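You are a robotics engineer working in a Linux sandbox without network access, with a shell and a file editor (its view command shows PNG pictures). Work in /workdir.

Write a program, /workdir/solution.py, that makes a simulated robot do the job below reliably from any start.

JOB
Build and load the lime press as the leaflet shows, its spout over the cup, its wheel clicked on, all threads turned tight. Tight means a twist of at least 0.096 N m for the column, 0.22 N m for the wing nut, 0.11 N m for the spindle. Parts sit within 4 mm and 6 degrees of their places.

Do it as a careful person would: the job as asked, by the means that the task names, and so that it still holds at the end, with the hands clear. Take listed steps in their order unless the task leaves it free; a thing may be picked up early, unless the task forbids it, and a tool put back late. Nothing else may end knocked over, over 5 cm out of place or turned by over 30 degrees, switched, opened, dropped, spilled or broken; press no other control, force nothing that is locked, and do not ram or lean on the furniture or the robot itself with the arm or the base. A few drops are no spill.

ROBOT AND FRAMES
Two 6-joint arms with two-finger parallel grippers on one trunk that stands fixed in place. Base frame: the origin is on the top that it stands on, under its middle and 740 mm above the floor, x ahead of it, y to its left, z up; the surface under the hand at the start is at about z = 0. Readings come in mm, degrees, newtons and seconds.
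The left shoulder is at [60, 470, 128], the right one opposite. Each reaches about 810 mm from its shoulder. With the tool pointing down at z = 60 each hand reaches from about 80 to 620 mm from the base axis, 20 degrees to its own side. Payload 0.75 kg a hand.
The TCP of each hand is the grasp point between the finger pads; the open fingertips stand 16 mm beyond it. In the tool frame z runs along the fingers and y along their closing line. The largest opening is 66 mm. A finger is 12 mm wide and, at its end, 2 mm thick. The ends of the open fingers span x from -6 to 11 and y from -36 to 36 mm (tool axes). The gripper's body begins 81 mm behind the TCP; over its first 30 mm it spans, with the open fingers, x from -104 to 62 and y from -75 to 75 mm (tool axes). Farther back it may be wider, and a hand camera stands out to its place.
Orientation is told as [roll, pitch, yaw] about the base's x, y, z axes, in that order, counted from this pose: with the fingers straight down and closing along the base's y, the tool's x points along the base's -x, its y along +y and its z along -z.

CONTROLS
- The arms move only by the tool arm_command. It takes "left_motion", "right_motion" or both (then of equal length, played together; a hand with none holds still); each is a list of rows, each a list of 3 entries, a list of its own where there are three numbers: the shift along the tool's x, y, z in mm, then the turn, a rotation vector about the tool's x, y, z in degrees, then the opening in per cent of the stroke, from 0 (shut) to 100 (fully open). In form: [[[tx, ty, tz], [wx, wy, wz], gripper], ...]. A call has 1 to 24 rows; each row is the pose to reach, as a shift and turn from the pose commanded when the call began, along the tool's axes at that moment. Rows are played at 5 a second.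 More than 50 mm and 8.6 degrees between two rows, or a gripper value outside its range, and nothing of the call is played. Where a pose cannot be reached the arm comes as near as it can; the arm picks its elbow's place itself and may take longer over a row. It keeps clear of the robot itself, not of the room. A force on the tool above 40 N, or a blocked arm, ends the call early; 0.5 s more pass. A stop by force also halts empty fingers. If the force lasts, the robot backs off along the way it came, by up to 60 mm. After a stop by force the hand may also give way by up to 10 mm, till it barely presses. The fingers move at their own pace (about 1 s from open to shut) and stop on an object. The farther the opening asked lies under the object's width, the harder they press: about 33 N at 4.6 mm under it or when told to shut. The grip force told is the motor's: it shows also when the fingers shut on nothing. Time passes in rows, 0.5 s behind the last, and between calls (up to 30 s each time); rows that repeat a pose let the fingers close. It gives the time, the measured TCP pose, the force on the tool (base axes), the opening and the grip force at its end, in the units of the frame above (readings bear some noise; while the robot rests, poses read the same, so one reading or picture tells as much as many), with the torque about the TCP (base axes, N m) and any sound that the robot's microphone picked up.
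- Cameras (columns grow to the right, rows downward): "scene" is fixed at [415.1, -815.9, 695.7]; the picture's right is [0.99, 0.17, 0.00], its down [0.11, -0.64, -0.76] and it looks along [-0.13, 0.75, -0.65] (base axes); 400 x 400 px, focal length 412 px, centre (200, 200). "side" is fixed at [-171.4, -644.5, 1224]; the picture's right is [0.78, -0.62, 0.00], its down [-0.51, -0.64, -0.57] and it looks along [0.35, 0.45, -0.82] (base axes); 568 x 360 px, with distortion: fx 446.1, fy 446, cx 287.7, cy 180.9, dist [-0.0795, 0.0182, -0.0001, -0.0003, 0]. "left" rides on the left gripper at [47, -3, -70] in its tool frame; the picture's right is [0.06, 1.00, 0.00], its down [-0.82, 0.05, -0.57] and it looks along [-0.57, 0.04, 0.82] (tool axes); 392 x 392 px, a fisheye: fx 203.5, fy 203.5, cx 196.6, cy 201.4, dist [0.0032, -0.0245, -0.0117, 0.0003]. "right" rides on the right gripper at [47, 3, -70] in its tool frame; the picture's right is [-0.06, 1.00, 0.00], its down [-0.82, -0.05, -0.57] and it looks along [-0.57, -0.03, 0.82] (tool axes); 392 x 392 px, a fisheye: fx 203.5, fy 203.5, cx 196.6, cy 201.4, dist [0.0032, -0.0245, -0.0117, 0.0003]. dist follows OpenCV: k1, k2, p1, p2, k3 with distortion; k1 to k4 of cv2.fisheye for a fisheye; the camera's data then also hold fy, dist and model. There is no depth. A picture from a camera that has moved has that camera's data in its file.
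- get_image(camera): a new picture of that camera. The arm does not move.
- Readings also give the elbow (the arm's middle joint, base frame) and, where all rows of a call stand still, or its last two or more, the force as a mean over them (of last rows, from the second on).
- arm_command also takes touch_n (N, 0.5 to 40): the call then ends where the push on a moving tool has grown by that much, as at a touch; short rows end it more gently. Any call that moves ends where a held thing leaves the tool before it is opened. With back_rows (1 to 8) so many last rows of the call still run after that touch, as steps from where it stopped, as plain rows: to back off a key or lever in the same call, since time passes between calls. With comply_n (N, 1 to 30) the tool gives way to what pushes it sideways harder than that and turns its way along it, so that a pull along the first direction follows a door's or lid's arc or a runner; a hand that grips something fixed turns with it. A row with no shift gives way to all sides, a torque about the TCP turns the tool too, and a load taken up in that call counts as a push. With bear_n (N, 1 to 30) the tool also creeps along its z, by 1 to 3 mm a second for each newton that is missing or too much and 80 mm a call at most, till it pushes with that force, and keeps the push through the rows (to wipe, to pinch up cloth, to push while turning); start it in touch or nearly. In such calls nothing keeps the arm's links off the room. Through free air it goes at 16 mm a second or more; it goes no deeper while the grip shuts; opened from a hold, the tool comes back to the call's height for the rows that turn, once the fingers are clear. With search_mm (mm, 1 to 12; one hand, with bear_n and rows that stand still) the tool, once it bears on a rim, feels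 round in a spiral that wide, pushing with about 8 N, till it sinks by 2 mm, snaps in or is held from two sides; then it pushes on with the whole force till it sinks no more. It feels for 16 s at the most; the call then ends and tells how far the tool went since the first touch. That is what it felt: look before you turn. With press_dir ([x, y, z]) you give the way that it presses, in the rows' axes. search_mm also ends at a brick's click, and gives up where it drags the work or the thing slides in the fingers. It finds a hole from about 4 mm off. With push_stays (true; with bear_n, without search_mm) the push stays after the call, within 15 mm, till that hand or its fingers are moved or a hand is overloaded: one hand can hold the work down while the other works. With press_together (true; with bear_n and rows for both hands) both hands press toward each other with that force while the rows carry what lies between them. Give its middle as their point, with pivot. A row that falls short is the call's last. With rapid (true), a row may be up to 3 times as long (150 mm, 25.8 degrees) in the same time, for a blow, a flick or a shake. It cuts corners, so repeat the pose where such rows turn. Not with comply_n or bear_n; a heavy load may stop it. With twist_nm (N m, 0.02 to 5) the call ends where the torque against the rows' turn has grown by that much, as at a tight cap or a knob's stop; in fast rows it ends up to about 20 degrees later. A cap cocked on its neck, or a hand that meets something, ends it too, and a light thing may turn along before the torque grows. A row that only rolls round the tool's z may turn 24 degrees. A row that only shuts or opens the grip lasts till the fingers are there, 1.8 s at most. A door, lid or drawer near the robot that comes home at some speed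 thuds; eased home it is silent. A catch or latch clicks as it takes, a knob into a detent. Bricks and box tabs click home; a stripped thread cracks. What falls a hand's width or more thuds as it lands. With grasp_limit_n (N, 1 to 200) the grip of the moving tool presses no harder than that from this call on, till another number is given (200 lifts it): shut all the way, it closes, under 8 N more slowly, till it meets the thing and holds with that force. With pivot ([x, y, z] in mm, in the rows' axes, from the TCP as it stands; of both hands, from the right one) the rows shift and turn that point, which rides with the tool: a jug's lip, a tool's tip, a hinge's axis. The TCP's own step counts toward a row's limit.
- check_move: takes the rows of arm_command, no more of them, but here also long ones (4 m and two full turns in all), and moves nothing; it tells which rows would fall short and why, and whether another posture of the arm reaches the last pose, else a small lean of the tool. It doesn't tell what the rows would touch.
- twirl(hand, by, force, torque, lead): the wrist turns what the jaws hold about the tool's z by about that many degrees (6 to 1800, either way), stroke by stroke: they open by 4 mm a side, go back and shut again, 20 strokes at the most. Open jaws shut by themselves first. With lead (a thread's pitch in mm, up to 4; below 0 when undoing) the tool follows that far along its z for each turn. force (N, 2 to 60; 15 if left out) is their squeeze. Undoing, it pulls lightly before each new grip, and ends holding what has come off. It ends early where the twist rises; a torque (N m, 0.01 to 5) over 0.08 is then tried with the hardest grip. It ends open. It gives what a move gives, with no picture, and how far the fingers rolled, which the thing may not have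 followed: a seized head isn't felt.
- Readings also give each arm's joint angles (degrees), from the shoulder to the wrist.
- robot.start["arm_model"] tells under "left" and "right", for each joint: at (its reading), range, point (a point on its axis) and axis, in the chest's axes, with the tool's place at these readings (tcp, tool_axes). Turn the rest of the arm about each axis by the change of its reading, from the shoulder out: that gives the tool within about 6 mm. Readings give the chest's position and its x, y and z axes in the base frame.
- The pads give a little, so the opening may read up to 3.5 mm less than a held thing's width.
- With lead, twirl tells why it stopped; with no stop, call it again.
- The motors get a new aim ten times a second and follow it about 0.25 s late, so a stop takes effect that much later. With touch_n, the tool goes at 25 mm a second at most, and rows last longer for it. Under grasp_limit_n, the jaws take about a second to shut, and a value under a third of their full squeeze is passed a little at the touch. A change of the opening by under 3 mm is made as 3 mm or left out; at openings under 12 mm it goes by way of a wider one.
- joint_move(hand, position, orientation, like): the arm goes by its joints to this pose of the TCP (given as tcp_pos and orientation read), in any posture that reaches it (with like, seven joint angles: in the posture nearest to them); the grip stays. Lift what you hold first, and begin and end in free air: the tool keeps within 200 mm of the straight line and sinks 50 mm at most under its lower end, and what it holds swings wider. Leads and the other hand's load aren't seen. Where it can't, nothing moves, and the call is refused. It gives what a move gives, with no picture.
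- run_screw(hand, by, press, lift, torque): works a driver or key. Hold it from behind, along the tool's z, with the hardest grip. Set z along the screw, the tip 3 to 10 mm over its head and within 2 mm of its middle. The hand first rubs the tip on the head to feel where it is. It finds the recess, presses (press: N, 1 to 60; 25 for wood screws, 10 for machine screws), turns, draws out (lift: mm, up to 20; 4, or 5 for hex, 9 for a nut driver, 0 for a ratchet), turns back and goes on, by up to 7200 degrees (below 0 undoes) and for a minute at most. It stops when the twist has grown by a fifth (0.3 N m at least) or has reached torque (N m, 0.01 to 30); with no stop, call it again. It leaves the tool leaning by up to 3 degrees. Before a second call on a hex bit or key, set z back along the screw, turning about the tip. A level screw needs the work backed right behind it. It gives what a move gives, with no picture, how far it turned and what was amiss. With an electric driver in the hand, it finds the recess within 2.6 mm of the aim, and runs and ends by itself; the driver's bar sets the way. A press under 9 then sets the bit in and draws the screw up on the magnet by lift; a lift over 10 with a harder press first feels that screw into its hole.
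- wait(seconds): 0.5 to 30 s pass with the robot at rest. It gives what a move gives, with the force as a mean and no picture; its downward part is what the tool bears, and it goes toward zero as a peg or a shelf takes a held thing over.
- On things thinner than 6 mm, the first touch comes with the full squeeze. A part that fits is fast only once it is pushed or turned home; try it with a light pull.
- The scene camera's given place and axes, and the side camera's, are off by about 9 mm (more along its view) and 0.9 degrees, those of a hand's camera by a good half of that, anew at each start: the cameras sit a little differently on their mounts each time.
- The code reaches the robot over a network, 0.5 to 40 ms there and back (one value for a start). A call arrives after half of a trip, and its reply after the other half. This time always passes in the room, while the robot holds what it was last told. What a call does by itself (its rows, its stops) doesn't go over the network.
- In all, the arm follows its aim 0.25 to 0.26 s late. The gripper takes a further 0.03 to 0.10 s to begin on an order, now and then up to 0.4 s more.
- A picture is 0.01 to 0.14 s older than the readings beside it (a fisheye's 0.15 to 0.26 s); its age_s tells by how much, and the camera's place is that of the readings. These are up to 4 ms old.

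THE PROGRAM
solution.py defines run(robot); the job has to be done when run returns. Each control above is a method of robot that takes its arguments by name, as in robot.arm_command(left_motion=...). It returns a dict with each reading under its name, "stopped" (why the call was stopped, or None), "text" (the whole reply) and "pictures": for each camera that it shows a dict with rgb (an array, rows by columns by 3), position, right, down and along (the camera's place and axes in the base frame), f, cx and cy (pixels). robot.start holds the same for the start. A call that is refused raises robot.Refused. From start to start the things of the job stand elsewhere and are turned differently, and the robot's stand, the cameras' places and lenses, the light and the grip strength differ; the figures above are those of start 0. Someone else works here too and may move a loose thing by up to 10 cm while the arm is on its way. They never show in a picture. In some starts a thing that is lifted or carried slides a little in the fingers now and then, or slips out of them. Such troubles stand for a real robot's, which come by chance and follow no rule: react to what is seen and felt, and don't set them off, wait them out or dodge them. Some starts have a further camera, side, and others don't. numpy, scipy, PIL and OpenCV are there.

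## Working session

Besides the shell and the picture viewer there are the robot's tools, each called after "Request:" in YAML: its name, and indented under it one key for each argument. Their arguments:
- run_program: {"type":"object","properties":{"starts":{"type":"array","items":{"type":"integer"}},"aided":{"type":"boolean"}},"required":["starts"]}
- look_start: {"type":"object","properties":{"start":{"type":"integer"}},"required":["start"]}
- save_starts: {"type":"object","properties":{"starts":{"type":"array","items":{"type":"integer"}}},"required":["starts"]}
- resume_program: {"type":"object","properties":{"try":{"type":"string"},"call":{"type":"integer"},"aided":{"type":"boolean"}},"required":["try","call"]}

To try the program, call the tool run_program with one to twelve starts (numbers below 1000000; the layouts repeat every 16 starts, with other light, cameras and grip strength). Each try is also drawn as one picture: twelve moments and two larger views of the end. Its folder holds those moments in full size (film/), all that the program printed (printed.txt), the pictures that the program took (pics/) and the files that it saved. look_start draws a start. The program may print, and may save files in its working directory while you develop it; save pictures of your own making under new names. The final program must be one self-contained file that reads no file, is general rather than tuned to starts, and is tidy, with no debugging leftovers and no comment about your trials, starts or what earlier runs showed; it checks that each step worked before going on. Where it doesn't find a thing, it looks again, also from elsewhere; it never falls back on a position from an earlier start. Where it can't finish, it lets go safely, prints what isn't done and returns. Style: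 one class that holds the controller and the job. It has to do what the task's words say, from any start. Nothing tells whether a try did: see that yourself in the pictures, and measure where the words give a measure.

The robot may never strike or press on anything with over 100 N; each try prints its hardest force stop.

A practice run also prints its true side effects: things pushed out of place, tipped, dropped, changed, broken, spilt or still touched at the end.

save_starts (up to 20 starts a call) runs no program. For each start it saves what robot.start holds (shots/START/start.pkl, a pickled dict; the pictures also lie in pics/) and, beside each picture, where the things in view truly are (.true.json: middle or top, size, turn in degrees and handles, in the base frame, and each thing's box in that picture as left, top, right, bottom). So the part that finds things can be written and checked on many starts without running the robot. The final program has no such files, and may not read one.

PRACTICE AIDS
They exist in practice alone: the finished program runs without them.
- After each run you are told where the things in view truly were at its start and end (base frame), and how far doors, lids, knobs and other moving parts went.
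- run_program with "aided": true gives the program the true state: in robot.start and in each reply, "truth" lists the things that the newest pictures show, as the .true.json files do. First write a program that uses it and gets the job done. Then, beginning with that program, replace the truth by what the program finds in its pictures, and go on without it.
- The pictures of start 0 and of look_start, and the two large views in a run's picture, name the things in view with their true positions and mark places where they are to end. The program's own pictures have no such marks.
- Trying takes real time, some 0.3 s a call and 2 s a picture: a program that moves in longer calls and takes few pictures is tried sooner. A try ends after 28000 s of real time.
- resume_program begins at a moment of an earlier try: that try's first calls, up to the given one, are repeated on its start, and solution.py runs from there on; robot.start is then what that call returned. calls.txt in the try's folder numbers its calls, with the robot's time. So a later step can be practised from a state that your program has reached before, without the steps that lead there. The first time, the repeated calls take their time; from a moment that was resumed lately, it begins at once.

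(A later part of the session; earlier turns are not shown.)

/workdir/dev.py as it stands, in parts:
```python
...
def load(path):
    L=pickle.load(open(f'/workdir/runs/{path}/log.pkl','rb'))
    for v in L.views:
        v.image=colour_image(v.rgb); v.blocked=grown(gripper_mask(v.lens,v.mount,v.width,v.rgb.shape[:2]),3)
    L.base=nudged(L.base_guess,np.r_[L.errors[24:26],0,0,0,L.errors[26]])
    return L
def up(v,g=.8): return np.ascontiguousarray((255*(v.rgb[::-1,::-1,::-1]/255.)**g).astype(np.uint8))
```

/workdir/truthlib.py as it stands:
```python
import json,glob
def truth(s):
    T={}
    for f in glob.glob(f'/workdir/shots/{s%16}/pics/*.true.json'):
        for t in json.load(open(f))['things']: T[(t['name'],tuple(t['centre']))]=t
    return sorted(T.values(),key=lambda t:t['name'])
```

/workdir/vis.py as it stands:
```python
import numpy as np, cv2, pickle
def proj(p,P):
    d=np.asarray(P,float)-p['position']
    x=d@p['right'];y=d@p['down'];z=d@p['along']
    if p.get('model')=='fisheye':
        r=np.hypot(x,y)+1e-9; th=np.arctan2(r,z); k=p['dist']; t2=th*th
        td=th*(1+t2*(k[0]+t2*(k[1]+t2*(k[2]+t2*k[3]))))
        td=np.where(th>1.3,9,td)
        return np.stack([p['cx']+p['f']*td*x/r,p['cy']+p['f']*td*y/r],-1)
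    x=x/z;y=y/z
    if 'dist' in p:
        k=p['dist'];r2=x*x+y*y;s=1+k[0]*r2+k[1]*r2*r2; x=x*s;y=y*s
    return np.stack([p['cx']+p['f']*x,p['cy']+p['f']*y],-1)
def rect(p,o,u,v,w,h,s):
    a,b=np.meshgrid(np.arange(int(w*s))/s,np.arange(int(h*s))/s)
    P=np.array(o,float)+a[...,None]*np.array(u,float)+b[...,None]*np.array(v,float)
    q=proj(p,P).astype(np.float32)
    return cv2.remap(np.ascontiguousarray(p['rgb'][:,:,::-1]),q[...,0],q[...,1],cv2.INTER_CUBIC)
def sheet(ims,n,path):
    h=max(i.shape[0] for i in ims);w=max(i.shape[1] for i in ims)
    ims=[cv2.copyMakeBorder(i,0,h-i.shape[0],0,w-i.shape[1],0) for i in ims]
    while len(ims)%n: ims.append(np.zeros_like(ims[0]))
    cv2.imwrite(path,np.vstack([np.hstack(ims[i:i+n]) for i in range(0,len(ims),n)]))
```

```bash
cd /workdir; cat src/q_set.py src/r_turn.py
```

```text
    # ------------------------------------------------------------ looking at the press

    def in_view(self, without=()):
        """The parts as they may hide others from a camera, those in the hands included."""
        for arm in self.arms.values():
            if arm.load:
                arm.load.frame = self.tool(arm) @ arm.hold
        return self.placed(without)

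    def sight_base(self, view):
        """Takes up where the base stands now; tells whether that is near where it was, or None if it is hidden."""
        self.doubt[24:, 24:] += np.diag([0.8, 0.8, 0.3]) ** 2
        DEBUG and setattr(self, "was", self.base())
        seen = self.learn_from_base(view, (8, 5, 3, 2.5), self.in_view())
        view.arm.local = view.local
        DEBUG and (seen is False or norm(difference(self.base(), self.was)) > 1) and print("  base", seen, difference(self.base(), self.was)[[0, 1, 5]])
        return seen

    def sight_crossbar(self, views):
        """Takes up where the views show the top of the press; tells whether they do."""
        bar = next(part for part in self.parts if part.kind == "crossbar")
        fitted = [part for part in self.parts if part.seat is not None and part.site.high and part.kind in TOP_RIMS]
        form = crossbar_with([(part.kind, (inverse(bar.seat) @ part.seat)[:3, 3]) for part in fitted])
        hiding = self.in_view([bar, *fitted, *(part for part in self.parts if part.kind == "column")])
        expected = self.base() @ bar.seat
        fits = [fit_part(form, guess, views, (1.5, 1.5, 0.8, 0.2, 0.2, 1), (3, 2.5, 2), hiding=hiding)
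                for guess in best_shifts(form, [expected], views, (7.5, 7.5, 0), hiding)]
        best = max(fits, key=lambda result: result.support - 0.015 * norm((result.frame - expected)[:3, 3]))
        DEBUG and (best.support < 0.42 or norm((best.frame - expected)[:2, 3]) > 2.5) and print("  bar %.2f" % best.support, best.count, difference(best.frame, expected)[[0, 1, 2, 5]])
        if best.support < 0.33:
            return False
        self.drift = best.frame @ inverse(expected)
        self.follow_base()
        return True

    def sight_site(self, arm, site):
        """Takes a look at a site; tells whether the base, and whether the top of the press, may be trusted."""
        view = self.look(arm)
        seen = self.sight_base(view)
        if arm.load:
            self.check_hold(arm, view)
        return seen is not False, not site.high or self.sight_crossbar([view])

    def face(self, arm, site, pose_of):
        """Takes the hand to a pose over a site and makes sure that the site is where it is thought to be."""
        self.travel(arm, pose_of(), pace=36)
        if not all(self.sight_site(arm, site)):
            self.find_base_again(arm)
            self.travel(arm, pose_of(), pace=36)
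            if not self.sight_site(arm, site)[1]:
                raise Trouble("the crossbar is not where it should be")

    # ------------------------------------------------------------ setting parts in their places

    def offset(self, part):
        """How far a seated part lies off the middle of its site, in the base's axes."""
        return np.zeros(3) if part is None or part.seat is None else (part.seat - part.site.at)[:3, 3] * [1, 1, 0]

    def goal(self, part):
        """Where a part is to rest: halfway between its site and the middle of the part that it lies in."""
        return self.press() @ moved(part.site.at, self.offset(part.site.on) / 2)

    def seat(self, part, frame):
        part.frame, part.seat, part.fallen = frame, inverse(self.press()) @ frame, False

    def turns_of(self, part):
        period = 15 if part.kind == "nut" else part.shape.period or 15
        return [pose(rotation=turn(Z * yaw)) for yaw in range(0, 360, period)]

    def height(self, arm, goal):
        """How far the load is above a goal."""
        return place(self.tool(arm) @ arm.hold, arm.grip.point * [1, 1, 0])[2] - goal[2, 3]

    def hold_at(self, arm, goal, height, shift=np.zeros(3)):
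        return moved(goal, shift + Z * height) @ inverse(arm.hold)

    def hover(self, arm):
        """Brings the load over its site and takes a look at both; gives its goal, turned as the hand likes it."""
        part, site = arm.load, arm.load.site
        for _ in range(3):
            uprights, before, spins = self.uprights(part), arm.hold, self.turns_of(part)
            strains = [self.end_strain(arm, self.hold_at(arm, self.goal(part) @ spin, site.release), arm.grip,
                                       site.entry + 12 - site.release, uprights, slack=4) for spin in spins]
            if min(strains) == np.inf:
                raise Trouble(f"the {part.kind} lies badly in the fingers")
            spin = spins[np.argmin(strains)]
            self.face(arm, site, lambda: self.hold_at(arm, self.goal(part) @ spin, site.entry + 12))
            if norm(difference(arm.hold, before)[3:]) < 6:
                break
        return self.goal(part) @ spin

    def press_to(self, arm, goal, height):
        """Lowers the load towards a height; gives the height that it gets to."""
        start = self.height(arm, goal)
        heights = list(np.linspace(start, height, int(abs(start - height) / 3) + 2)[1:]) + [height]
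        self.run_joints(arm, [joints_for(arm.shoulder, self.hold_at(arm, goal, h)) for h in heights], contact=True)
        return self.height(arm, goal)

    def poke(self, arm, goal):
        """Lowers the load onto its seat from just above; gives the height at which it comes to rest."""
        site = arm.load.site
        self.slide(arm, self.hold_at(arm, goal, site.entry + 7), 5)
        self.settle(arm, self.hold_at(arm, goal, site.entry + 3), max(0.6, site.step / 2.5))
        error = (self.tool(arm) @ arm.hold)[:3, 3] - goal[:3, 3]
        if norm(error[:2]) > 5:
            raise Trouble(f"the {arm.load.kind} cannot be brought over its place")
        reached = self.press_to(arm, goal, max(site.entry - 6.5, -2.5))
        if site.entry - SURELY_IN < reached < site.entry + 3 and (self.reply[arm.name + "_ft_force"][2] < 6 or site.push > 9):
            reached = self.press_to(arm, goal, max(site.entry - site.push, -site.push / 2))
        DEBUG and print("  poke", (goal - self.goal(arm.load))[:3, 3], "at", error, "reached %.1f" % (reached - site.entry), self.reply[arm.name + "_ft_force"])
        return reached

    def feed(self, arm, goal):
        """Pokes the load at its seat until it sinks past the entry; gives the goal as it has been felt.

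        Where it does not go in at once, the height of the rim tells how far off the camera has been along its line
        of sight, and the load is tried in widening rings round the place that follows from that.
        """
        site, tool = arm.load.site, self.tool(arm)
        sight = unit(goal[:3, 3] + Z * site.entry - place(tool, arm.mount[:3, 3]))
        rim = self.poke(arm, goal) if site.sink > 3 else -np.inf
        if -np.inf < rim < site.entry - SURELY_IN:
            return goal
        if rim < site.entry - 2:
            rim = self.poke(arm, moved(goal, unit(tool[:3, 1] * [1, 1, 0]) * (4.5 if site.sink > 3 else 6)))
        error = np.clip(rim - site.entry, -4, 6)
        goal = moved(goal, Z * error + (error - 0.4) * np.array([*sight[:2], 0]) * sight[2] / max(sight[2] ** 2, 0.5))
        rings = [ring * site.step * turn(Z * (at + 30 * ring)) @ X for ring in (1, 2) for at in range(0, 360, 60 // ring)]
        for shift in [np.zeros(3)] + rings[:18 if arm.load.attempt else 6]:
            if self.poke(arm, moved(goal, shift)) < site.entry - site.sink:
                return moved(goal, shift)
        self.slide(arm, self.hold_at(arm, goal, site.entry + 12), 5)
        raise Trouble(f"the {arm.load.kind} does not go into its place")

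    def lower(self, arm, goal):
        """Lowers the load from over its seat and lets go of it."""
        part, site = arm.load, arm.load.site
        if site.release >= site.entry:
            self.settle(arm, self.hold_at(arm, goal, site.entry + 3))
            self.settle(arm, self.hold_at(arm, goal, site.release))
        else:
            felt = self.feed(arm, goal)
            if self.height(arm, felt) > site.release + 1 and site.sink > 3:
                self.press_to(arm, felt, site.release)
            if part.kind == "column" and felt is not goal:
                self.check_hold(arm, self.look(arm))
                if norm((self.tool(arm) @ arm.hold - felt)[:2, 3]) > 7:
                    raise Trouble("the column has slid off its stud")
        self.let_go(arm, min(arm.grip.opening, arm.grip.width + (4.5 if part.kind == "lime" else 9)))
        self.seat(part, moved(goal, Z * site.release * (part.kind in THREADS)))
        self.grip(arm, OPEN)

    def set_in(self, part):
        """Takes up a part, unless a hand holds it already, and sets it on its site."""
        arm = self.holder(part) or self.pick(part)
        self.lower(arm, self.hover(arm))

    def holder(self, part):
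        return next((arm for arm in self.arms.values() if arm.load is part), None)

    def two_views(self, part):
        arm = self.busy or self.nearest_arm(part.frame[:3, 3])
        views = [self.look(arm)] if self.busy else []
        while len(views) < 2:
            views.append(self.look_at(arm, part, views))
        return views

    def inspect(self, part, views):
        """Tells whether the views show a part on its seat; if they do not, it counts as loose again."""
        form, site = part.shape, part.site
        for view in views:
            self.sight_base(view)
        views = [self.aligned(view) for view in views]
        if site.high:
            self.sight_crossbar(views)
        goal, hiding = self.goal(part), self.in_view([part])
        rise = np.clip(part.frame[2, 3] - goal[2, 3], 0, site.release) * (part.kind in THREADS)
        guess = pose(goal[:3, 3] + Z * rise, turn(Z * heading(part.frame[:3, 0])))
        seated = refit(form, spun(form, guess), views, (site.slack[0] + 2, site.slack[0] + 2, 1), 0.4, hiding)
        if form.period == 360:
            seated = aim_spout(form, seated.frame, views, hiding)
        loose = refit(form, [pose(guess[:3, 3], seated.frame[:3, :3])], views, (7.5, 7.5, 12), 4, hiding)
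        found = loose if 0.85 * loose.support > seated.support else seated
        offset = (inverse(self.press()) @ found.frame - site.at)[:3, 3] * [1, 1, 0]
        above, yaw = (found.frame - guess)[2, 3], heading(found.frame[:3, 0]) - heading(goal[:3, 0])
        errors = [max(norm(offset), norm(offset - self.offset(site.on))), above, -above, angle(found.frame[:3, 2], Z),
                  abs(wrap(yaw)) * (form.period == 360)]
        DEBUG and print("  inspect", part.kind, "%.2f %.2f" % (seated.support, loose.support), offset[:2], np.array(errors))
        if found.support < 0.25 or (errors > site.slack * (1 + 0.18 * part.attempt)).any():
            part.frame, part.seat, part.fallen = found.frame, None, True
            return False
        offset *= min(1.0, site.play / (norm(offset) + 1e-6))
        self.seat(part, self.press() @ moved(site.at, offset + Z * rise) @ pose(rotation=turn(Z * yaw * (part.kind != "crossbar"))))
        return True

    def turns_up(self, part):
        """Tells whether a part that has given trouble rests on its seat after all."""
        if not part.fallen or self.holder(part):
            return False
        self.find_base_again(self.busy or self.nearest_arm(self.goal(part)[:3, 3]))
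        views = self.locate(part)
        return norm((part.frame - self.goal(part))[:2, 3]) < 12 and self.inspect(part, views)

    def stack(self, part):
        """Sets a part in its place and sees that it sits there."""
        if not self.turns_up(part):
            if part.seat is None:
                self.set_in(part)
            if not self.inspect(part, self.two_views(part)):
                raise Trouble(f"the {part.kind} does not sit in its place")

    def load(self, lime):
        """Lets a slice down into the basket and sees that it lies in the middle."""
        basket = lime.site.on
        if basket.seat is None:
            self.stack(basket)
        self.stack(lime)
        for _ in range(2 * (lime.attempt < 3)):
            if max(norm(self.offset(lime)), norm(self.offset(lime) - self.offset(basket))) > 2.7:
                self.centre(lime, basket)
                self.stack(basket)
                self.stack(lime)

    def centre(self, lime, basket):
        """Lifts the basket off the disc and pushes a slice to the middle with its wall."""
        plan = self.plan(basket, arms=[self.busy])
        if plan:
            arm = self.grasp(basket, plan, self.two_views(basket))
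            goal, lift = pose(self.goal(basket)[:3, 3], turn(Z * heading(basket.frame[:3, 0]))), basket.site.entry + 4
            self.slide(arm, moved(self.tool(arm), Z * lift), 4)
            self.sight_site(arm, basket.site)
            goal[:3, 3] = self.goal(basket)[:3, 3]
            push = unit((goal - lime.frame)[:3, 3] * [1, 1, 0]) * LIME_ROOM
            self.settle(arm, self.hold_at(arm, goal, lift, 0.5 * push), 1.0, 2)
            self.settle(arm, self.hold_at(arm, goal, lift, push), 0.7, 1)
            DEBUG and print("  centre", push, (self.tool(arm) @ arm.hold - goal)[:3, 3])
            self.lower(arm, goal)

    # ------------------------------------------------------------ turning threads

    def over(self, arm, point, depth, roll):
        """The most upright tool pose that has a point between the pads, with the wrist at this roll."""
        azimuth = heading(point - arm.shoulder)
        for lean in np.arange(0, 40, 0.5):
            axes = tool_axes(azimuth, lean)
            tool = pose(point - axes[:, 2] * (PAD[2] - depth), axes)
            if norm(tool[:3, 3] - HAND_LENGTH * tool[:3, 2] - arm.shoulder) < 599:
                break
        return tool @ pose(rotation=turn(Z * roll))

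    def twist(self, arm):
        """The torque that the wrist exerts clockwise."""
        return -float(self.read_pose(arm.name)[:3, 2] @ self.reply[arm.name + "_moment"])

    def wrist(self, arm):
        return self.read_joints(arm)[5]

    def roll(self, arm, by, pace=23.0, **options):
        """Rolls the wrist; gives how far it has gone."""
        start = self.wrist(arm)
        steps = np.linspace(0, by, int(abs(by) / pace) + 2)[1:]
        self.send(arm, [pose(rotation=turn(Z * step)) for step in steps], **options)
        return self.wrist(arm) - start

    def to_go(self, part):
        """How far a threaded part has still to go down."""
        return (part.seat - part.site.at)[2, 3]

    def round_thread(self, arm, part, roll, rise=0.0):
        """The tool pose with the fingers round a threaded part, or that far above."""
        thread = THREADS[part.kind]
        depth = min(thread.depth, self.to_go(part) + thread.height - 3)
        return self.over(arm, part.frame[:3, 3] + Z * (thread.height + rise), depth, roll) @ pose(-X * thread.shift)

    def stroke(self, arm, part):
        """The wrist's roll at the start of a stroke, and the stroke's length.

        A nut is held between its wings. A leaning hand keeps its pads nearly upright until the thread has taken well.
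        """
        if part.kind == "nut":
            return wrap(heading(part.frame[:3, 3] - arm.shoulder) - heading(part.frame[:3, 0]) + 60, 180) - 60, 180.0
        turns = (part.site.release - self.to_go(part)) / THREADS[part.kind].pitch
        lean = angle(self.round_thread(arm, part, 0)[:3, 2], -Z)
        half = np.degrees(np.arcsin(min(1.0, (4 + 7 * turns) / max(lean, 1.0))))
        return -half, 2 * half

    def wrist_friction(self, arm):
        """The torque that it takes to roll the empty hand."""
        self.roll(arm, -20)
        readings = []
        for _ in range(4):
            self.roll(arm, 5)
            readings.append(self.twist(arm))
        return float(np.clip(np.median(readings), 0.02, 0.2))

    def fasten(self, part):
        """Sets a threaded part on its thread and turns it down until it is tight."""
        if not self.turns_up(part) and part.seat is None:
            self.set_in(part)
        thread, arm = THREADS[part.kind], self.nearest_arm(part.frame[:3, 3])
        start, clear = self.stroke(arm, part)[0], part.shape.height - thread.height + thread.depth + 10
        self.face(arm, part.site, lambda: self.round_thread(arm, part, start, clear))
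        self.grip(arm, thread.opening, grasp_limit_n=thread.squeeze)
        friction = self.wrist_friction(arm)
        self.slide(arm, self.round_thread(arm, part, start, clear / 2), 8)
        DEBUG and print("  wind", part.kind, arm.name, "lean %.1f" % angle(self.tool(arm)[:3, 2], -Z), "start %.0f friction %.2f" % (start, friction))
        try:
            self.wind(arm, part, friction)
        finally:
            self.grip(arm, thread.opening, grasp_limit_n=200)
            self.slide(arm, moved(self.tool(arm), Z * clear), 12)
            self.grip(arm, OPEN)

    def wind(self, arm, part, friction):
        """Turns a part down its thread, stroke by stroke, and tightens it at the end."""
        thread, site, overdue = THREADS[part.kind], part.site, 0.0
        for count in range(32):
            self.regrip(arm, part, thread.squeeze, look=count % 2 == 0)
            if part.kind == "spindle" and self.to_go(part) > site.release - 3:
                self.slide(arm, moved(self.tool(arm), -Z * 5), 3, contact=True)
            near_end = self.to_go(part) < 0.2 * site.release
            length = min(self.stroke(arm, part)[1], 160 - self.wrist(arm))
            gone = self.turn_down(arm, part, length, pace=12.0 if near_end else 23.0, twist_nm=thread.notice)
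            overdue += gone * (self.to_go(part) < 0.01)
            DEBUG and print("  stroke %d gone %.0f left %.1f M %.2f w %.1f" % (count, gone, self.to_go(part), self.twist(arm), self.width(arm)), difference(self.tool(arm), self.round_thread(arm, part, self.wrist(arm)))[:3], near_truth(self, part))
            if (self.reply["stopped"] or overdue > 300) and self.tighten(arm, part, friction):
                if self.to_go(part) < 0.2 * site.release or self.tighten(arm, part, friction, anew=True):
                    return self.seat(part, moved(part.frame, -Z * self.to_go(part)))
            if overdue > 1100:
                break
        part.seat, part.fallen = None, True
        raise Trouble(f"the {part.kind} does not get tight")

    def holds(self, arm, part):
        """Whether the opening tells that the fingers are on the round body of a threaded part."""
        low, high = THREADS[part.kind].held
        return low < self.width(arm) < high

    def regrip(self, arm, part, squeeze, look=False, start=None):
        """Opens the fingers, rolls them back, centres them anew round a threaded part and shuts them on it.

        Round a nut they roll well above the crossbar, and a quarter turn on where they have met its wings.
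        """
        thread, winged = THREADS[part.kind], part.kind == "nut"
        for attempt, along in enumerate((0, 0, 0, 2.5, -2.5)):
            roll = self.stroke(arm, part)[0] if start is None else start
            if self.width(arm) < thread.opening - 3:
                self.grip(arm, thread.opening)
            if winged:
                arm.opening = 62
                self.slide(arm, self.round_thread(arm, part, self.wrist(arm), 9), 5)
            if abs(roll - self.wrist(arm)) > 4:
                self.roll(arm, roll - self.wrist(arm))
            if (look or attempt) and not any(self.sight_site(arm, part.site)):
                raise Trouble("the press has been moved")
            arm.opening = thread.opening
            goal = self.round_thread(arm, part, roll) @ pose(-X * along)
            error = difference(self.tool(arm), goal)
            if norm(error[:2]) > 1.0 or abs(error[2]) > 2.0:
                self.settle(arm, goal)
            self.grip(arm, thread.width - 4.7, grasp_limit_n=squeeze)
            if self.holds(arm, part):
                return
            DEBUG and print("  missed", self.width(arm), difference(self.tool(arm), goal)[:3])
            if winged and self.width(arm) > 24:
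                self.seat(part, pose(part.frame[:3, 3], turn(Z * heading(self.tool(arm)[:3, 1]))))
        part.seat, part.fallen = None, True
        raise Trouble(f"the {part.kind} is not on its thread")

    def turn_down(self, arm, part, by, **options):
        """Turns a held part on its thread and notes how far it has come; gives the turn."""
        gone = self.roll(arm, by, **options)
        drop = min(THREADS[part.kind].pitch * gone / 360, self.to_go(part))
        self.seat(part, pose(part.frame[:3, 3] - Z * drop, turn(Z * heading(self.tool(arm)[:3, 0]))))
        return gone

    def tighten(self, arm, part, friction, anew=False):
        """Turns on in small steps with the full squeeze; tells whether the thread holds the wanted torque.

        The fingers slip on a round part before its thread can come to harm; a nut is turned by its wings.
        """
        winged, tight, torques = part.kind == "nut", THREADS[part.kind].tight, []
        if anew or not winged or self.wrist(arm) > 45 or not self.holds(arm, part):
            self.regrip(arm, part, 200, look=anew, start=None if winged else -25.0)
        self.grip(arm, THREADS[part.kind].width - 8, grasp_limit_n=200)
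        while self.holds(arm, part) and self.wrist(arm) < 160 and len(torques) < (28 if winged else 10):
            self.turn_down(arm, part, 4 if winged else 5)
            torques.append(self.twist(arm) - friction)
            if torques[-1] > tight if winged else len(torques) > 4 and np.median(torques[-4:]) > tight:
                DEBUG and print("  tight", np.array(torques).round(2).tolist(), "w", self.width(arm), near_truth(self, part))
                return self.holds(arm, part)
            if len(torques) > 5 and max(torques[-5:]) < 0.07:
                break
        DEBUG and print("  not tight", np.array(torques).round(2).tolist(), "w", self.width(arm), near_truth(self, part))
        return False

    # ------------------------------------------------------------ the wheel

    def click_on(self, wheel):
        """Sets the wheel on the spindle's peg and presses on it with the fingertips until it clicks."""
        if not self.turns_up(wheel) and wheel.seat is None:
            self.clicked = False
            self.set_in(wheel)

        def top():
            return place(self.goal(wheel), Z * (wheel.shape.height + wheel.site.release))

        arm = self.nearest_arm(top())
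        if not self.clicked:
            self.face(arm, wheel.site, lambda: self.over(arm, top() + Z * 22, 0, 0))
            self.grip(arm, 0, grasp_limit_n=200)
            self.settle(arm, self.over(arm, top() + Z * 3, 0, 0), 1.2)
            for force in (8, 14, 20, 25, 30, 30):
                self.send(arm, [np.eye(4)] * 6, bear_n=force, press_dir=(-self.tool(arm)[2, :3]).tolist())
                off = place(self.tool(arm), Z * PAD[2]) - top()
                DEBUG and print("  press", force, off, self.reply[arm.name + "_ft_force"], self.clicked)
                if self.clicked or norm(off[:2]) > 12 or off[2] < -10:
                    break
            self.slide(arm, moved(self.tool(arm), Z * 12), 6)
            self.slide(arm, self.over(arm, top() + Z * 30, 0, 0), 10)
            self.grip(arm, OPEN)
        if not self.inspect(wheel, self.two_views(wheel)) or not self.clicked:
            raise Trouble("the wheel has not clicked on")
```

```bash
cd /workdir; cat t51.py t52.py show.py dev.py off.py; ls runs/033_start20 runs/033_start20/film; grep -n "" runs/033_start20/printed.txt | sed -n '/mark 384/,$p' | cut -c1-200 | head -60
```

```text
from off import *
# best close views of a true point in a run's log
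def near_views(L,pt,after=0,n=3,maxd=260):
    out=[]
    for i,v in enumerate(L.views):
        if v.n<after: continue
        px=project(v,np.array(pt,float)[None])[0]; d=norm(v.camera[:3,3]-pt)
        if 40<px[0]<350 and 40<px[1]<300 and sample(v.blocked,px[None],1)[0]==0 and d<maxd: out.append((i,d,px))
    return out
if __name__=='__main__':
    ims=[]
    for run,pt,after in (('032_start1',(198,308,28),270),('032_start2',(385,503,18),200),('032_start7',(309,482,31),640),('032_start11',(456,532,28),260)):
        L=load(run); W=near_views(L,pt,after,maxd=420); print(run,[(i,L.views[i].tag,L.views[i].n,int(d)) for i,d,_ in W][:14])
        row=[]
        for i,d,px in (W[:3]+sorted(W,key=lambda w:w[1])[:2]+W*5)[:5]: row.append(draw(L.views[i].rgb,[px[None]],px,60,2))
        ims.append(np.hstack(row))
    cv2.imwrite('v/s.png',np.vstack(ims))
from off import *
import zlib,re
def state(run,n):
    S=pickle.load(open(f'runs/{run}/states.pkl','rb')); c=LimePress.__new__(LimePress); vars(c).update(pickle.loads(zlib.decompress(S[n])))
    for p in c.parts: p.shape=SHAPES[p.kind]
    c.reply={'left_grip_width':66,'right_grip_width':66}
    return c
def cases(s):
    run=f'032_start{s}'; T=open(f'runs/{run}/printed.txt').read()
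    for m in re.finditer(r'TOPPLED (\w+) \[\((\[.*?\]), (.*?), (.*?)\)\]\n== mark (\d+)(?:.|\n)*?== mark (\d+)',T):
        yield run,m[1],np.array(eval(m[2])),float(m[4]),int(m[5]),int(m[6])
def outlined_places(form, views, points, tilts):
    """Poses at which the shape's outline meets most edges, in the squares round points on the floor, as (contrast, frame)."""
    steps, found = np.arange(-27, 28, 3.0), []
    shifts = np.array(list(itertools.product(steps, steps, [0])))
    fields = {id(view): edge_field(view.image) * (view.blocked == 0)[..., None] for view in views}
    for point in points:
        showing = best_views(form, pose(point), views, 3)
        for tilt in tilts if showing else ():
            guesses = [pose(point, turn(Z * yaw)) @ resting(form, tilt) for yaw in range(0, 360 if tilt % 180 else 1, 20)]
            scores = np.zeros((len(guesses), len(shifts)))
            for view, (guess, score) in itertools.product(showing, zip(guesses, scores)):
                edges = place(guess, outline(form, place(inverse(guess), view.camera[:3, 3]), spacing=0.022))
                score += edges_met(view, fields[id(view)], edges, shifts) / (len(edges) + 10) / max(2, len(showing))
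            guess, shift = np.unravel_index(scores.argmax(), scores.shape)
            found.append((scores.max(), moved(guesses[guess], shifts[shift])))
    return sorted(found, key=lambda entry: -entry[0])
if __name__=='__main__':
  for s in map(int,sys.argv[1:]):
    L=None
    for run,kind,pt,tilt,a,b in cases(s):
        if kind=='cup': continue
        L=L or load(run); c=state(run,a); part=[p for p in c.parts if p.kind==kind][0]
        V=[v for v in L.views if a<v.n<b]; sv=[v for v in V if v.tag=='survey']
        for name,views in (('near',V[:2]),('s0',sv[:8]),('s1',sv[8:16])):
            if not views: continue
            known=c.placed([part])+[(c.base(),BASE.solids[1:]+LEAFLET.solids)]
            masked=[]
            for view in views:
                cover=np.zeros_like(view.blocked)
                for frame,solids in known: paint(cover,view.lens,inverse(view.camera)@frame,solids)
                masked.append(Data(**{**vars(view),"blocked":view.blocked|grown(cover,2)}))
            t=time.time(); pts=[np.array([x,y,0.]) for x in range(0,600,55) for y in range(-550,551,55)]
            pts=[p+Z*c.floor_under(p) for p in pts]
            tilts=(0,) if tilt%180==0 else part.shape.lies
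            if tilts!=(0,): pts=[p for p in pts if norm(p[:2]-pt[:2])<150]
            F=[f for f in outlined_places(part.shape,masked,pts,tilts) if c.is_free(place(f[1],part.shape.middle),part)]
            d=[norm((place(f,part.shape.middle)-pt)[:2]) for _,f in F]; r=next((i for i,x in enumerate(d) if x<15),None)
            print(s,kind,pt,tilt,name,'rank',r,'score %.2f'%F[r][0] if r is not None else '','top',[round(f[0],2) for f in F[:4]],'%.0fs'%(time.time()-t),flush=True)
from dev import *
def overlay(L,v,kinds=None,half=100,k=2,centre=None,frames=()):
    base=nudged(L.base_guess,np.r_[v.errors[24:26],0,0,0,v.errors[26]]); eye=v.camera[:3,3]
    tool=v.camera@inverse(v.mount); A=[];B=[]
    for kind,f in list(v.parts)+list(frames):
        if f is not None and kind!=v.load and (kinds is None or kind in kinds): A.append(project(v,place(f,outline(SHAPES[kind],place(inverse(f),eye),0.02)[:,0])))
    if v.load: f=tool@v.hold; B.append(project(v,place(f,outline(SHAPES[v.load],place(inverse(f),eye),0.02)[:,0])))
    C=project(v,place(base,base_edges(place(inverse(base),eye))[::2,0]))
    pts=[np.vstack(A or [[[-99,-99]]]),np.vstack(B or [[[-99,-99]]]),C]
    return draw(v.rgb,pts,np.array(centre or (196,170)),half,k)
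if __name__=='__main__':
    L=load(sys.argv[1]); a=[x for x in sys.argv[2:] if '=' not in x]; o=dict(x.split('=') for x in sys.argv[2:] if '=' in x)
    if not a: print(' | '.join('%d %s %s %s n%d'%(i,v.arm.name[0],v.tag,v.load or '',v.n) for i,v in enumerate(L.views) if v.tag not in('survey','view_base'))); sys.exit()
    half=int(o.get('half',100)); k=int(o.get('k',2))
    ims=[overlay(L,L.views[int(i)],o['kinds'].split(',') if 'kinds' in o else None,half,k,eval(o.get('c','None'))) for i in a]
    n=int(o.get('cols',3)); ims+=[0*ims[0]]*(-len(ims)%n if len(ims)>n else 0)
    cv2.imwrite('v/s.png',np.vstack([np.hstack(ims[i:i+n]) for i in range(0,len(ims),n)]))
import pickle,glob,sys,time
for f in sorted(glob.glob('/workdir/src/[a-l]_*.py')): exec(compile(open(f).read(),f,'exec'))
from vis import sheet
np.set_printoptions(precision=2,suppress=True,linewidth=200)
SH={'left':np.array([60.,470,128]),'right':np.array([60.,-470,128])}
def rd(d,h):
    r,p,y=d[h+'_orientation']; return pose(d[h+'_tcp_pos'],turn(Z*y)@turn(Y*p)@turn(X*r)@DOWN)
def lens_of(p): return Data(f=p['f'],centre=np.array([p['cx'],p['cy']]),dist=p['dist'])
def cam_of(p):
    u,_,v=np.linalg.svd(np.array([p['right'],p['down'],p['along']]).T); return pose(p['position'],u@v)
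def hand_of(p,d): return min(HANDS,key=lambda h:norm(p['position']-np.array(d[h+'_tcp_pos'])))
def draw(rgb,pts,c=None,half=60,k=4,gamma=.8):
    c=np.round(np.median(pts[0],0) if c is None else c).astype(int); c=np.clip(c,half,392-half)
    a=(255*(rgb[c[1]-half:c[1]+half,c[0]-half:c[0]+half,::-1]/255.)**gamma).astype(np.uint8); a=cv2.resize(a,None,fx=k,fy=k,interpolation=cv2.INTER_CUBIC)
    for P,col in zip(pts,[(0,255,0),(255,0,255),(255,255,0),(0,0,255)]):
        for u in (P-c+half+.5)*k:
            if np.all(np.isfinite(u)) and np.abs(u).max()<1e4: cv2.circle(a,(int(u[0]*8-4),int(u[1]*8-4)),7,col,-1,cv2.LINE_AA,3)
    return a
from truthlib import truth
def load(path):
    L=pickle.load(open(f'/workdir/runs/{path}/log.pkl','rb'))
    for v in L.views:
        v.image=colour_image(v.rgb); v.blocked=grown(gripper_mask(v.lens,v.mount,v.width,v.rgb.shape[:2]),3)
    L.base=nudged(L.base_guess,np.r_[L.errors[24:26],0,0,0,L.errors[26]])
    return L
def up(v,g=.8): return np.ascontiguousarray((255*(v.rgb[::-1,::-1,::-1]/255.)**g).astype(np.uint8))
from dev import *
for f in sorted(glob.glob('/workdir/src/[m-w]_*.py'))[:1]: exec(compile(''.join(open(g).read() for g in sorted(glob.glob('/workdir/src/[m-w]_*.py'))),'cls','exec'))
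KIND={'slice':'lime'}
def kind_of(t): k=t['name'].split()[-1]; return KIND.get(k,k)
def ctl(L,n=14):
    c=LimePress.__new__(LimePress); c.arms={v.arm.name:v.arm for v in L.views}; c.errors=L.errors; c.doubt=L.doubt; c.base_guess=L.base_guess; c.boards={}; c.parts=[]
    for h in HANDS:
        V=[v for v in L.views if v.arm.name==h]; w=white_of(V[:4]); [setattr(v.arm,"white",w) for v in V]
    return c
runs/033_start20:
calls.txt
film
film.png
log.pkl
pics
printed.txt
solution.py
states.pkl

runs/033_start20/film:
00_0s.png
01_37s.png
02_92s.png
03_134s.png
04_186s.png
05_261s.png
06_401s.png
07_552s.png
08_719s.png
09_842s.png
10_986s.png
11_1110s.png
84:== mark 384 t=500 wall=499 plunger
85:  measure column [ 469.6 -105.5   93.4] [0.0, -0.0, 1.0] support 0.72 colour 0.84
86:  plan column right lean 46 w 19.2 cost 18
87:  last look 0.69 0.68 [-0.2  1.2 -0.5  0.3  0.1  0.2] [-0.4  0.3 -0.3  0.1  0.4  0. ]
88:  grasp [-0.2  1.  -2.1  0.   0.   0.5] w 17.6 f 32.8 [3.0, 3.2, 0.3]
89:  [403 530s] stopped in row 5 (right hand): the held thing left the tool
90:the column has slipped out of the fingers.
91:  measure column [ 478.5 -104.9   91.2] [0.0, -0.0, 1.0] support 0.25 colour 0.57
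92:  measure column [ 478.5 -104.9   91.2] [0.0, -0.0, 1.0] support 0.25 colour 0.57
93:  measure column [435.3 -77.8  84. ] [-0.0, -0.01, 1.0] support 0.21 colour 0.40
94:  measure column [389.2 -61.   94.2] [-0.0, -0.0, 1.0] support 0.16 colour 0.12
95:  measure column [ 463.  -103.8   91.4] [-0.0, 0.0, 1.0] support 0.17 colour 0.00
96:  measure column [ 478.8 -160.3   86.3] [-0.0, -0.0, 1.0] support 0.24 colour 0.41
97:  measure column [332.9 -95.5  85.9] [-0.0, -0.0, 1.0] support 0.21 colour 0.34
98:  measure column [ 478.4 -114.2   92.1] [-0.0, 0.0, 1.0] support 0.26 colour 0.77
99:  measure column [ 371.8 -116.2   95.8] [-0.0, 0.0, 1.0] support 0.18 colour 0.25
100:  measure column [ 472.  -100.2   93.5] [-0.0, -0.01, 1.0] support 0.22 colour 0.36
101:  measure column [ 557.3 -189.1   96.4] [-0.0, 0.0, 1.0] support 0.19 colour 0.47
102:  measure column [ 372.1 -102.3  102.3] [-0.0, 0.0, 1.0] support 0.19 colour 0.15
103:  measure column [445.1 527.8  97.9] [-0.0, 0.0, 1.0] support 0.02 colour 0.38
104:  measure column [615.2 408.1  83.3] [-0.0, 0.0, 1.0] support 0.24 colour 0.42
105:  measure column [571.6 392.9  93.3] [-0.0, 0.01, 1.0] support 0.13 colour 0.00
106:  measure column [466.4 538.2  81.7] [0.0, 0.0, 1.0] support 0.02 colour 0.09
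107:  measure column [628.6 457.9  79.4] [-0.0, -0.0, 1.0] support 0.08 colour 0.77
108:  measure column [609.4 452.7  98.5] [0.0, -0.0, 1.0] support 0.06 colour 0.75
109:  measure column [260.3 569.3  89.3] [0.0, 0.0, 1.0] support 0.04 colour 0.08
110:  measure column [ 76.8 581.8  96.8] [0.0, -0.0, 1.0] support 0.18 colour 0.25
111:  measure column [114.5 564.    8.8] [-0.69, 0.73, 0.01] support 0.08 colour 0.00
112:  measure column [  29.2 -103.3   94.6] [-0.0, 0.0, 1.0] support 0.16 colour 0.33
113:  measure column [ 29.3 -97.3  85.6] [-0.0, -0.0, 1.0] support 0.18 colour 0.30
114:  measure column [   3.9 -110.1  101.9] [0.0, -0.0, 1.0] support 0.14 colour 0.07
115:  measure column [  19.9 -100.7   93.2] [0.0, -0.0, 1.0] support 0.13 colour 0.07
116:  measure column [  22.2 -284.6   85.1] [0.0, -0.0, 1.0] support 0.15 colour 0.40
117:  measure column [-27.7 -92.9  94.6] [0.0, -0.0, 1.0] support 0.15 colour 0.22
118:  measure column [ 61.3  57.  109.7] [0.0, -0.0, 1.0] support 0.10 colour 0.00
119:  measure column [  1.9 203.5 100.5] [-0.0, -0.0, 1.0] support 0.13 colour 0.65
120:  measure column [-16.4 203.3  93.5] [-0.0, 0.0, 1.0] support 0.13 colour 0.77
121:  measure column [ 39.5 -63.5  87.2] [0.0, -0.0, 1.0] support 0.09 colour 0.28
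122:  measure column [ -48.4 -107.3  107.3] [-0.01, 0.0, 1.0] support 0.19 colour 0.43
123:  measure column [-48.4 -98.7  89.5] [-0.01, 0.0, 1.0] support 0.21 colour 0.62
124:  measure column [ 384.8 -502.5   88.4] [-0.0, -0.0, 1.0] support 0.07 colour 0.00
125:  measure column [ 262.1 -515.8  112.8] [-0.0, 0.0, 1.0] support 0.09 colour 0.71
126:  measure column [ 346.6 -529.7  106. ] [-0.0, 0.0, 1.0] support 0.13 colour 0.78
127:  measure column [ 408.4 -507.7  110.8] [-0.0, 0.0, 1.0] support 0.03 colour 0.45
128:  measure column [ 234.3 -496.3   95.8] [0.0, -0.0, 1.0] support 0.10 colour 0.69
129:  measure column [ 235.9 -499.1   99.9] [0.0, -0.0, 1.0] support 0.13 colour 0.58
130:  measure column [ 216.6 -547.4  101.7] [0.0, -0.0, 1.0] support 0.15 colour 0.63
131:  measure column [  48.3 -582.5   87.8] [0.0, 0.0, 1.0] support 0.19 colour 0.49
132:  measure column [ 282.2 -532.7   95.9] [-0.0, 0.0, 1.0] support 0.13 colour 0.57
133:  measure column [ 226.7 -539.4   82.1] [-0.0, -0.0, 1.0] support 0.04 colour 0.45
134:  measure column [ 150.8 -538.    79.2] [0.0, -0.0, 1.0] support 0.17 colour 0.95
135:  measure column [ 150.9 -526.2  110.5] [0.01, 0.0, 1.0] support 0.15 colour 0.57
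136:  measure column [290.3 544.4  83.6] [-0.0, -0.0, 1.0] support 0.03 colour 0.45
137:  measure column [163.8 509.8  81.6] [-0.0, 0.0, 1.0] support 0.13 colour 0.73
138:  measure column [156.8 517.8  91.3] [-0.0, -0.0, 1.0] support 0.22 colour 0.68
139:  measure column [  92.8 -158.4  110.2] [0.0, -0.0, 1.0] support 0.07 colour 0.00
140:  measure column [-27.8 -98.2  94.9] [0.0, -0.0, 1.0] support 0.10 colour 0.15
141:  measure column [   6.7 -273.8  108.2] [0.0, 0.0, 1.0] support 0.13 colour 0.43
142:  measure column [149.9  87.3 109.1] [0.0, -0.0, 1.0] support 0.08 colour 0.27
143:  measure column [202.4 282.6  92. ] [0.0, -0.0, 1.0] support 0.15 colour 0.58
```

```bash
cd /workdir; for s in 20 30 16; do python3 show.py 033_start$s | cut -c1-1500 | tr '|' '\n' | awk -v s=$s '{print}' | sed -n 1,200p | tr '\n' '|' | cut -c1-1500; echo; done; grep -n "" runs/033_start30/printed.txt | sed -n '/mark 448/,$p' | cut -c1-200 | head -14; sed -n 395,408p runs/033_start20/calls.txt | cut -c1-250
```

```text
20 r look_at  n67 | 21 r look_at  n70 | 22 r grasp  n73 | 23 l look_at  n90 | 24 l look_at  n93 | 25 l grasp  n99 | 26 l sight_site cup n107 | 27 l two_views  n115 | 28 l look_at  n118 | 29 l look_at  n121 | 30 l look_at  n124 | 31 l look_at  n127 | 32 l grasp  n130 | 33 l sight_site pan n138 | 34 l two_views  n146 | 35 l look_at  n149 | 36 l look_at  n152 | 37 l look_at  n155 | 38 l grasp  n161 | 39 l look_at  n167 | 40 l look_at  n170 | 41 l look_at  n173 | 42 l look_at  n176 | 43 l grasp  n179 | 44 l sight_site disc n188 | 45 l two_views  n200 | 46 l look_at  n203 | 47 l look_at  n206 | 48 l look_at  n209 | 49 l grasp  n212 | 50 l sight_site basket n220 | 51 l two_views  n232 | 52 l look_at  n235 | 53 l look_at  n238 | 54 l look_at  n241 | 55 l grasp  n247 | 56 l sight_site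 lime n255 | 57 l two_views  n265 | 58 l look_at  n268 | 59 l look_at  n271 | 60 l look_at  n274 | 61 l grasp  n280 | 62 l sight_site lime n288 | 63 l two_views  n298 | 64 l look_at  n301 | 65 l two_views  n303 | 66 l look_at  n306 | 67 l grasp  n309 | 68 l sight_site basket n319 | 69 l two_views  n346 | 70 l look_at  n349 | 71 l two_views  n351 | 72 l look_at  n354 | 73 l look_at  n357 | 74 l look_at  n360 | 75 l grasp  n363 | 76 l sight_site plunger n372 | 77 l two_views  n381 | 78 l look_at  n384 | 79 r look_at  n388 | 80 r look_at  n391 | 81 r grasp  n394 | 84 r look_at  n415 | 85 r look_at  n418 | 86 r look_at  n421 | 87 r look_at  n424 | 88 r look_at  n427 | 89 r look_at  n430 | 90 r look_at  n433 

20 l look_at  n68 | 21 l look_at  n71 | 22 l grasp  n77 | 23 l sight_site cup n85 | 24 l two_views  n121 | 25 l look_at  n124 | 26 l look_at  n127 | 27 l look_at  n130 | 28 l look_at  n133 | 29 l grasp  n136 | 30 l sight_site pan n147 | 31 l two_views  n174 | 32 l look_at  n177 | 35 r look_at  n190 | 36 r look_at  n193 | 37 r look_at  n196 | 38 r look_at  n199 | 39 r look_at  n202 | 40 r look_at  n205 | 41 r grasp  n208 | 42 r sight_site pan n216 | 43 r two_views  n228 | 44 r look_at  n231 | 45 l look_at  n235 | 46 l look_at  n238 | 47 l grasp  n241 | 48 l sight_site disc n249 | 49 l two_views  n282 | 50 l look_at  n285 | 51 l look_at  n288 | 52 l look_at  n291 | 53 l grasp  n294 | 54 l sight_site basket n305 | 55 l two_views  n329 | 56 l look_at  n332 | 57 l look_at  n335 | 58 l look_at  n338 | 59 r look_at  n342 | 60 r look_at  n345 | 61 r grasp  n348 | 62 r sight_site lime n358 | 63 r two_views  n367 | 64 r look_at  n370 | 65 l look_at  n374 | 66 l look_at  n377 | 67 r look_at  n381 | 68 r look_at  n384 | 69 r grasp  n387 | 70 r sight_site lime n395 | 71 r two_views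  n406 | 72 r look_at  n409 | 73 l look_at  n413 | 74 l look_at  n416 | 75 r look_at  n420 | 76 r look_at  n423 | 77 r grasp  n426 | 78 r sight_site plunger n435 | 79 r two_views  n445 | 80 r look_at  n448 | 81 r look_at  n451 | 82 r look_at  n454 | 83 r grasp  n457 | 86 r look_at  n475 | 87 r look_at  n478 | 88 r look_at  n481 | 89 r look_at  n484 | 90 r look_at  n487 | 91 r look_at  n490 | 92 r look_at  n493 |

20 l look_at  n68 | 21 l look_at  n71 | 22 l grasp  n77 | 23 l sight_site cup n88 | 24 l two_views  n98 | 25 l look_at  n101 | 26 l look_at  n104 | 27 l look_at  n107 | 28 l look_at  n110 | 29 l grasp  n113 | 30 l sight_site pan n121 | 31 l two_views  n146 | 32 l look_at  n149 | 33 l look_at  n152 | 34 l look_at  n155 | 35 l grasp  n161 | 36 l sight_site disc n169 | 37 l two_views  n181 | 38 l look_at  n184 | 39 l look_at  n187 | 40 l look_at  n190 | 41 l grasp  n193 | 44 l look_at  n212 | 45 l look_at  n215 | 46 l look_at  n218 | 47 l look_at  n221 | 48 l look_at  n224 | 49 l look_at  n227 | 50 l look_at  n230 | 51 l look_at  n233 | 60 l look_at  n262 | 61 l look_at  n265 | 62 r look_at  n269 | 63 r look_at  n272 | 64 r look_at  n275 | 65 r look_at  n278 | 66 l look_at  n282 | 67 l look_at  n285 | 68 r look_at  n289 | 69 r look_at  n292 | 78 l look_at  n322 | 79 l look_at  n325 | 80 l look_at  n328 | 81 l look_at  n331 | 82 l look_at  n334 | 83 l look_at  n337 | 84 r look_at  n341 | 85 r look_at  n344 | 94 r look_at  n373 | 95 r look_at  n376 | 96 l look_at  n380 | 97 l look_at  n383 | 98 l look_at  n386 | 99 l look_at  n389 | 100 r look_at  n393 | 101 r look_at  n396 | 110 l look_at  n426 | 111 l look_at  n429 | 112 r look_at  n433 | 113 r look_at  n436 | 114 r look_at  n439 | 115 r look_at  n442 | 116 l look_at  n446 | 117 l look_at  n449 | 118 l look_at  n452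 | 119 l look_at  n455 | 120 l look_at  n458 | 121 l look_at  n461 | 132 l look_at  n499 | 133 l look_at  n502 | 13

87:== mark 448 t=600 wall=578 plunger
88:  measure column [ 463.9 -250.8   95. ] [-0.01, -0.0, 1.0] support 0.53 colour 0.77
89:  plan column right lean 10 w 19.2 cost 3
90:  last look 0.49 0.42 [ 0.5  0.3  0.3  0.1 -0.2 -0.2] [-0.2  0.  -0.1 -0.   0.1 -0. ]
91:  grasp [-0.2  0.6 -0.9  0.  -0.   0. ] w 17.9 f 25.0 [-2.1, -1.9, 2.1]
92:  [463 619s] stopped in row 5 (right hand): the held thing left the tool
93:the column has slipped out of the fingers.
94:  measure column [ 475.5 -253.1   95.8] [0.0, 0.0, 1.0] support 0.11 colour 0.22
95:  measure column [ 475.5 -253.1   95.8] [0.0, 0.0, 1.0] support 0.11 colour 0.22
96:  measure column [ 390.4 -302.7   95.1] [-0.01, -0.0, 1.0] support 0.18 colour 0.12
97:  measure column [ 389.5 -296.    86.4] [-0.0, -0.0, 1.0] support 0.19 colour 0.24
98:  measure column [ 462.3 -257.7   96.1] [0.0, 0.0, 1.0] support 0.18 colour 0.95
99:  measure column [ 221.4 -367.1   85.4] [0.0, 0.0, 1.0] support 0.09 colour 0.61
100:  measure column [ 371.8 -295.4  100.8] [-0.0, -0.0, 1.0] support 0.23 colour 0.47
395 518.4 s arm_command
396 520.0 s arm_command
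397 521.4 s arm_command
398 522.5 s arm_command
399 523.6 s arm_command
400 524.8 s arm_command
401 525.9 s arm_command
402 527.2 s arm_command
403 529.6 s arm_command
404 530.5 s arm_command
405 532.2 s arm_command
406 533.6 s arm_command
407 535.6 s arm_command
408 536.7 s wait
```

View /workdir/runs/033_start20/film.png

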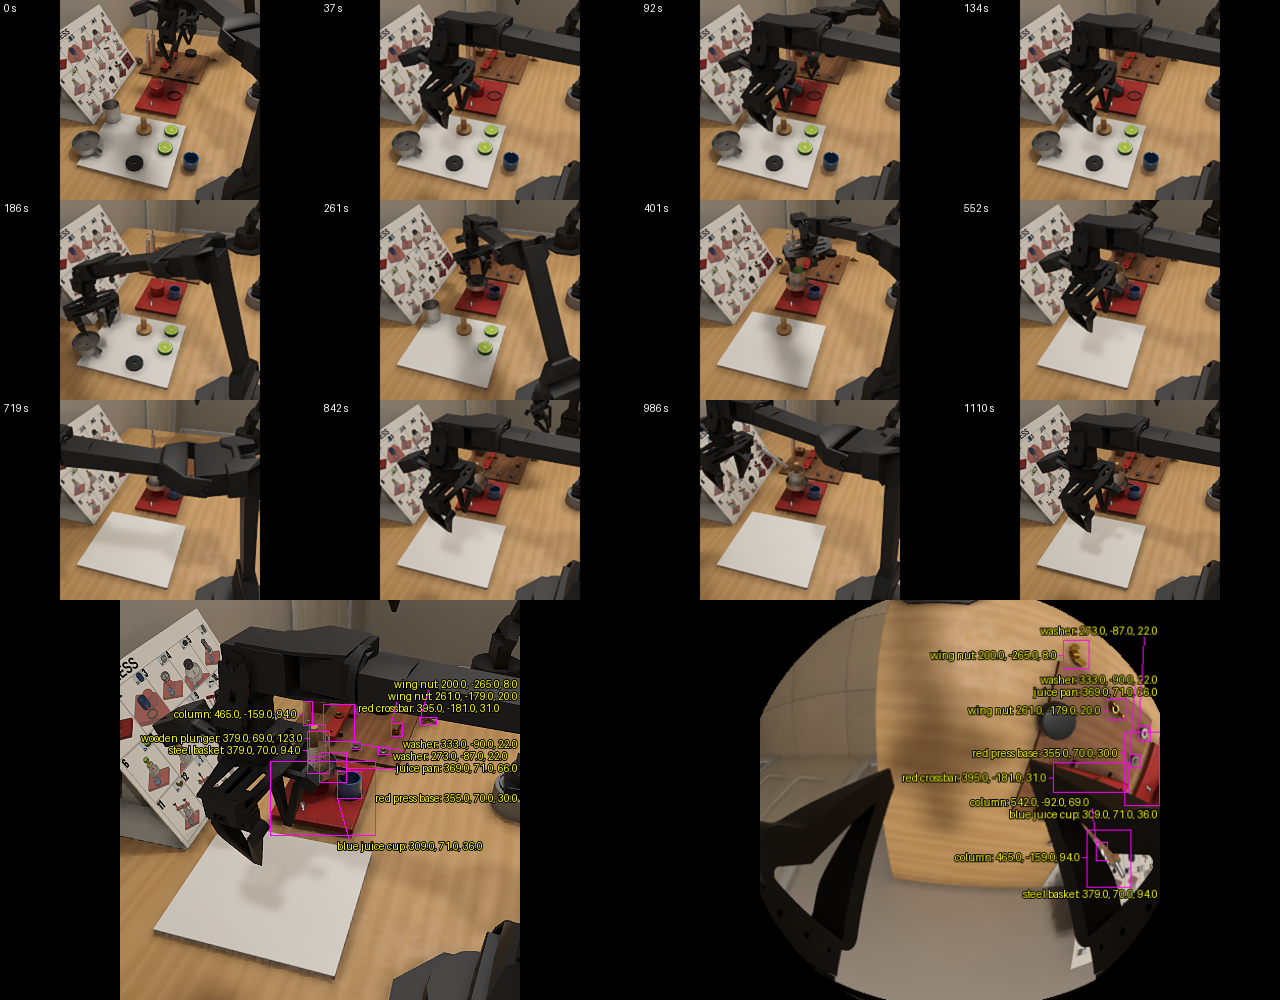

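```bash
cd /workdir; cat > t60.py <<'E'
from dev import *
rows=[]
for run,idx in (('033_start20',(81,82,83,84)),('033_start30',(83,84,85,86)),('033_start16',(41,42,43,44))):
    L=load(run); rows.append(np.hstack([up(L.views[i]) for i in idx]))
    print(run,[(i,L.views[i].tag,L.views[i].n) for i in idx])
    v=L.views[idx[1]]
    T=v.truth['things'] if isinstance(v.truth,dict) else v.truth
    print([(t['name'],t['centre'],t['yaw'],t['tilt'],t.get('size')) for t in T if 'column' in t['name'] or 'basket' in t['name']])
cv2.imwrite('v/s.png',np.vstack(rows))
E
python3 t60.py
```

```text
033_start20 [(81, 'grasp', 394), (82, 'view_base', 409), (83, 'view_base', 412), (84, 'look_at', 415)]
[('steel basket', [379.0, 70.0, 94.0], -33.0, 0, [59.0, 59.0, 62.0]), ('column', [542.0, -92.0, 69.0], -93.0, 51, [19.0, 19.0, 167.0]), ('column', [465.0, -159.0, 94.0], -93.0, 0, [19.0, 19.0, 167.0])]
033_start30 [(83, 'grasp', 457), (84, 'view_base', 469), (85, 'view_base', 472), (86, 'look_at', 475)]
[('steel basket', [379.0, -80.0, 94.0], 33.0, 0, [59.0, 59.0, 62.0]), ('column', [350.0, -281.0, 35.0], -28.0, 105, [19.0, 19.0, 167.0]), ('column', [469.0, -311.0, 94.0], -86.0, 0, [19.0, 19.0, 167.0])]
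033_start16 [(41, 'grasp', 193), (42, 'view_base', 206), (43, 'view_base', 209), (44, 'look_at', 212)]
[('steel basket', [458.0, 127.0, 38.0], -180.0, 18, [59.0, 59.0, 62.0]), ('column', [417.0, -201.0, 94.0], -89.0, 0, [19.0, 19.0, 167.0]), ('column', [418.0, -261.0, 94.0], -89.0, 0, [19.0, 19.0, 167.0])]
```

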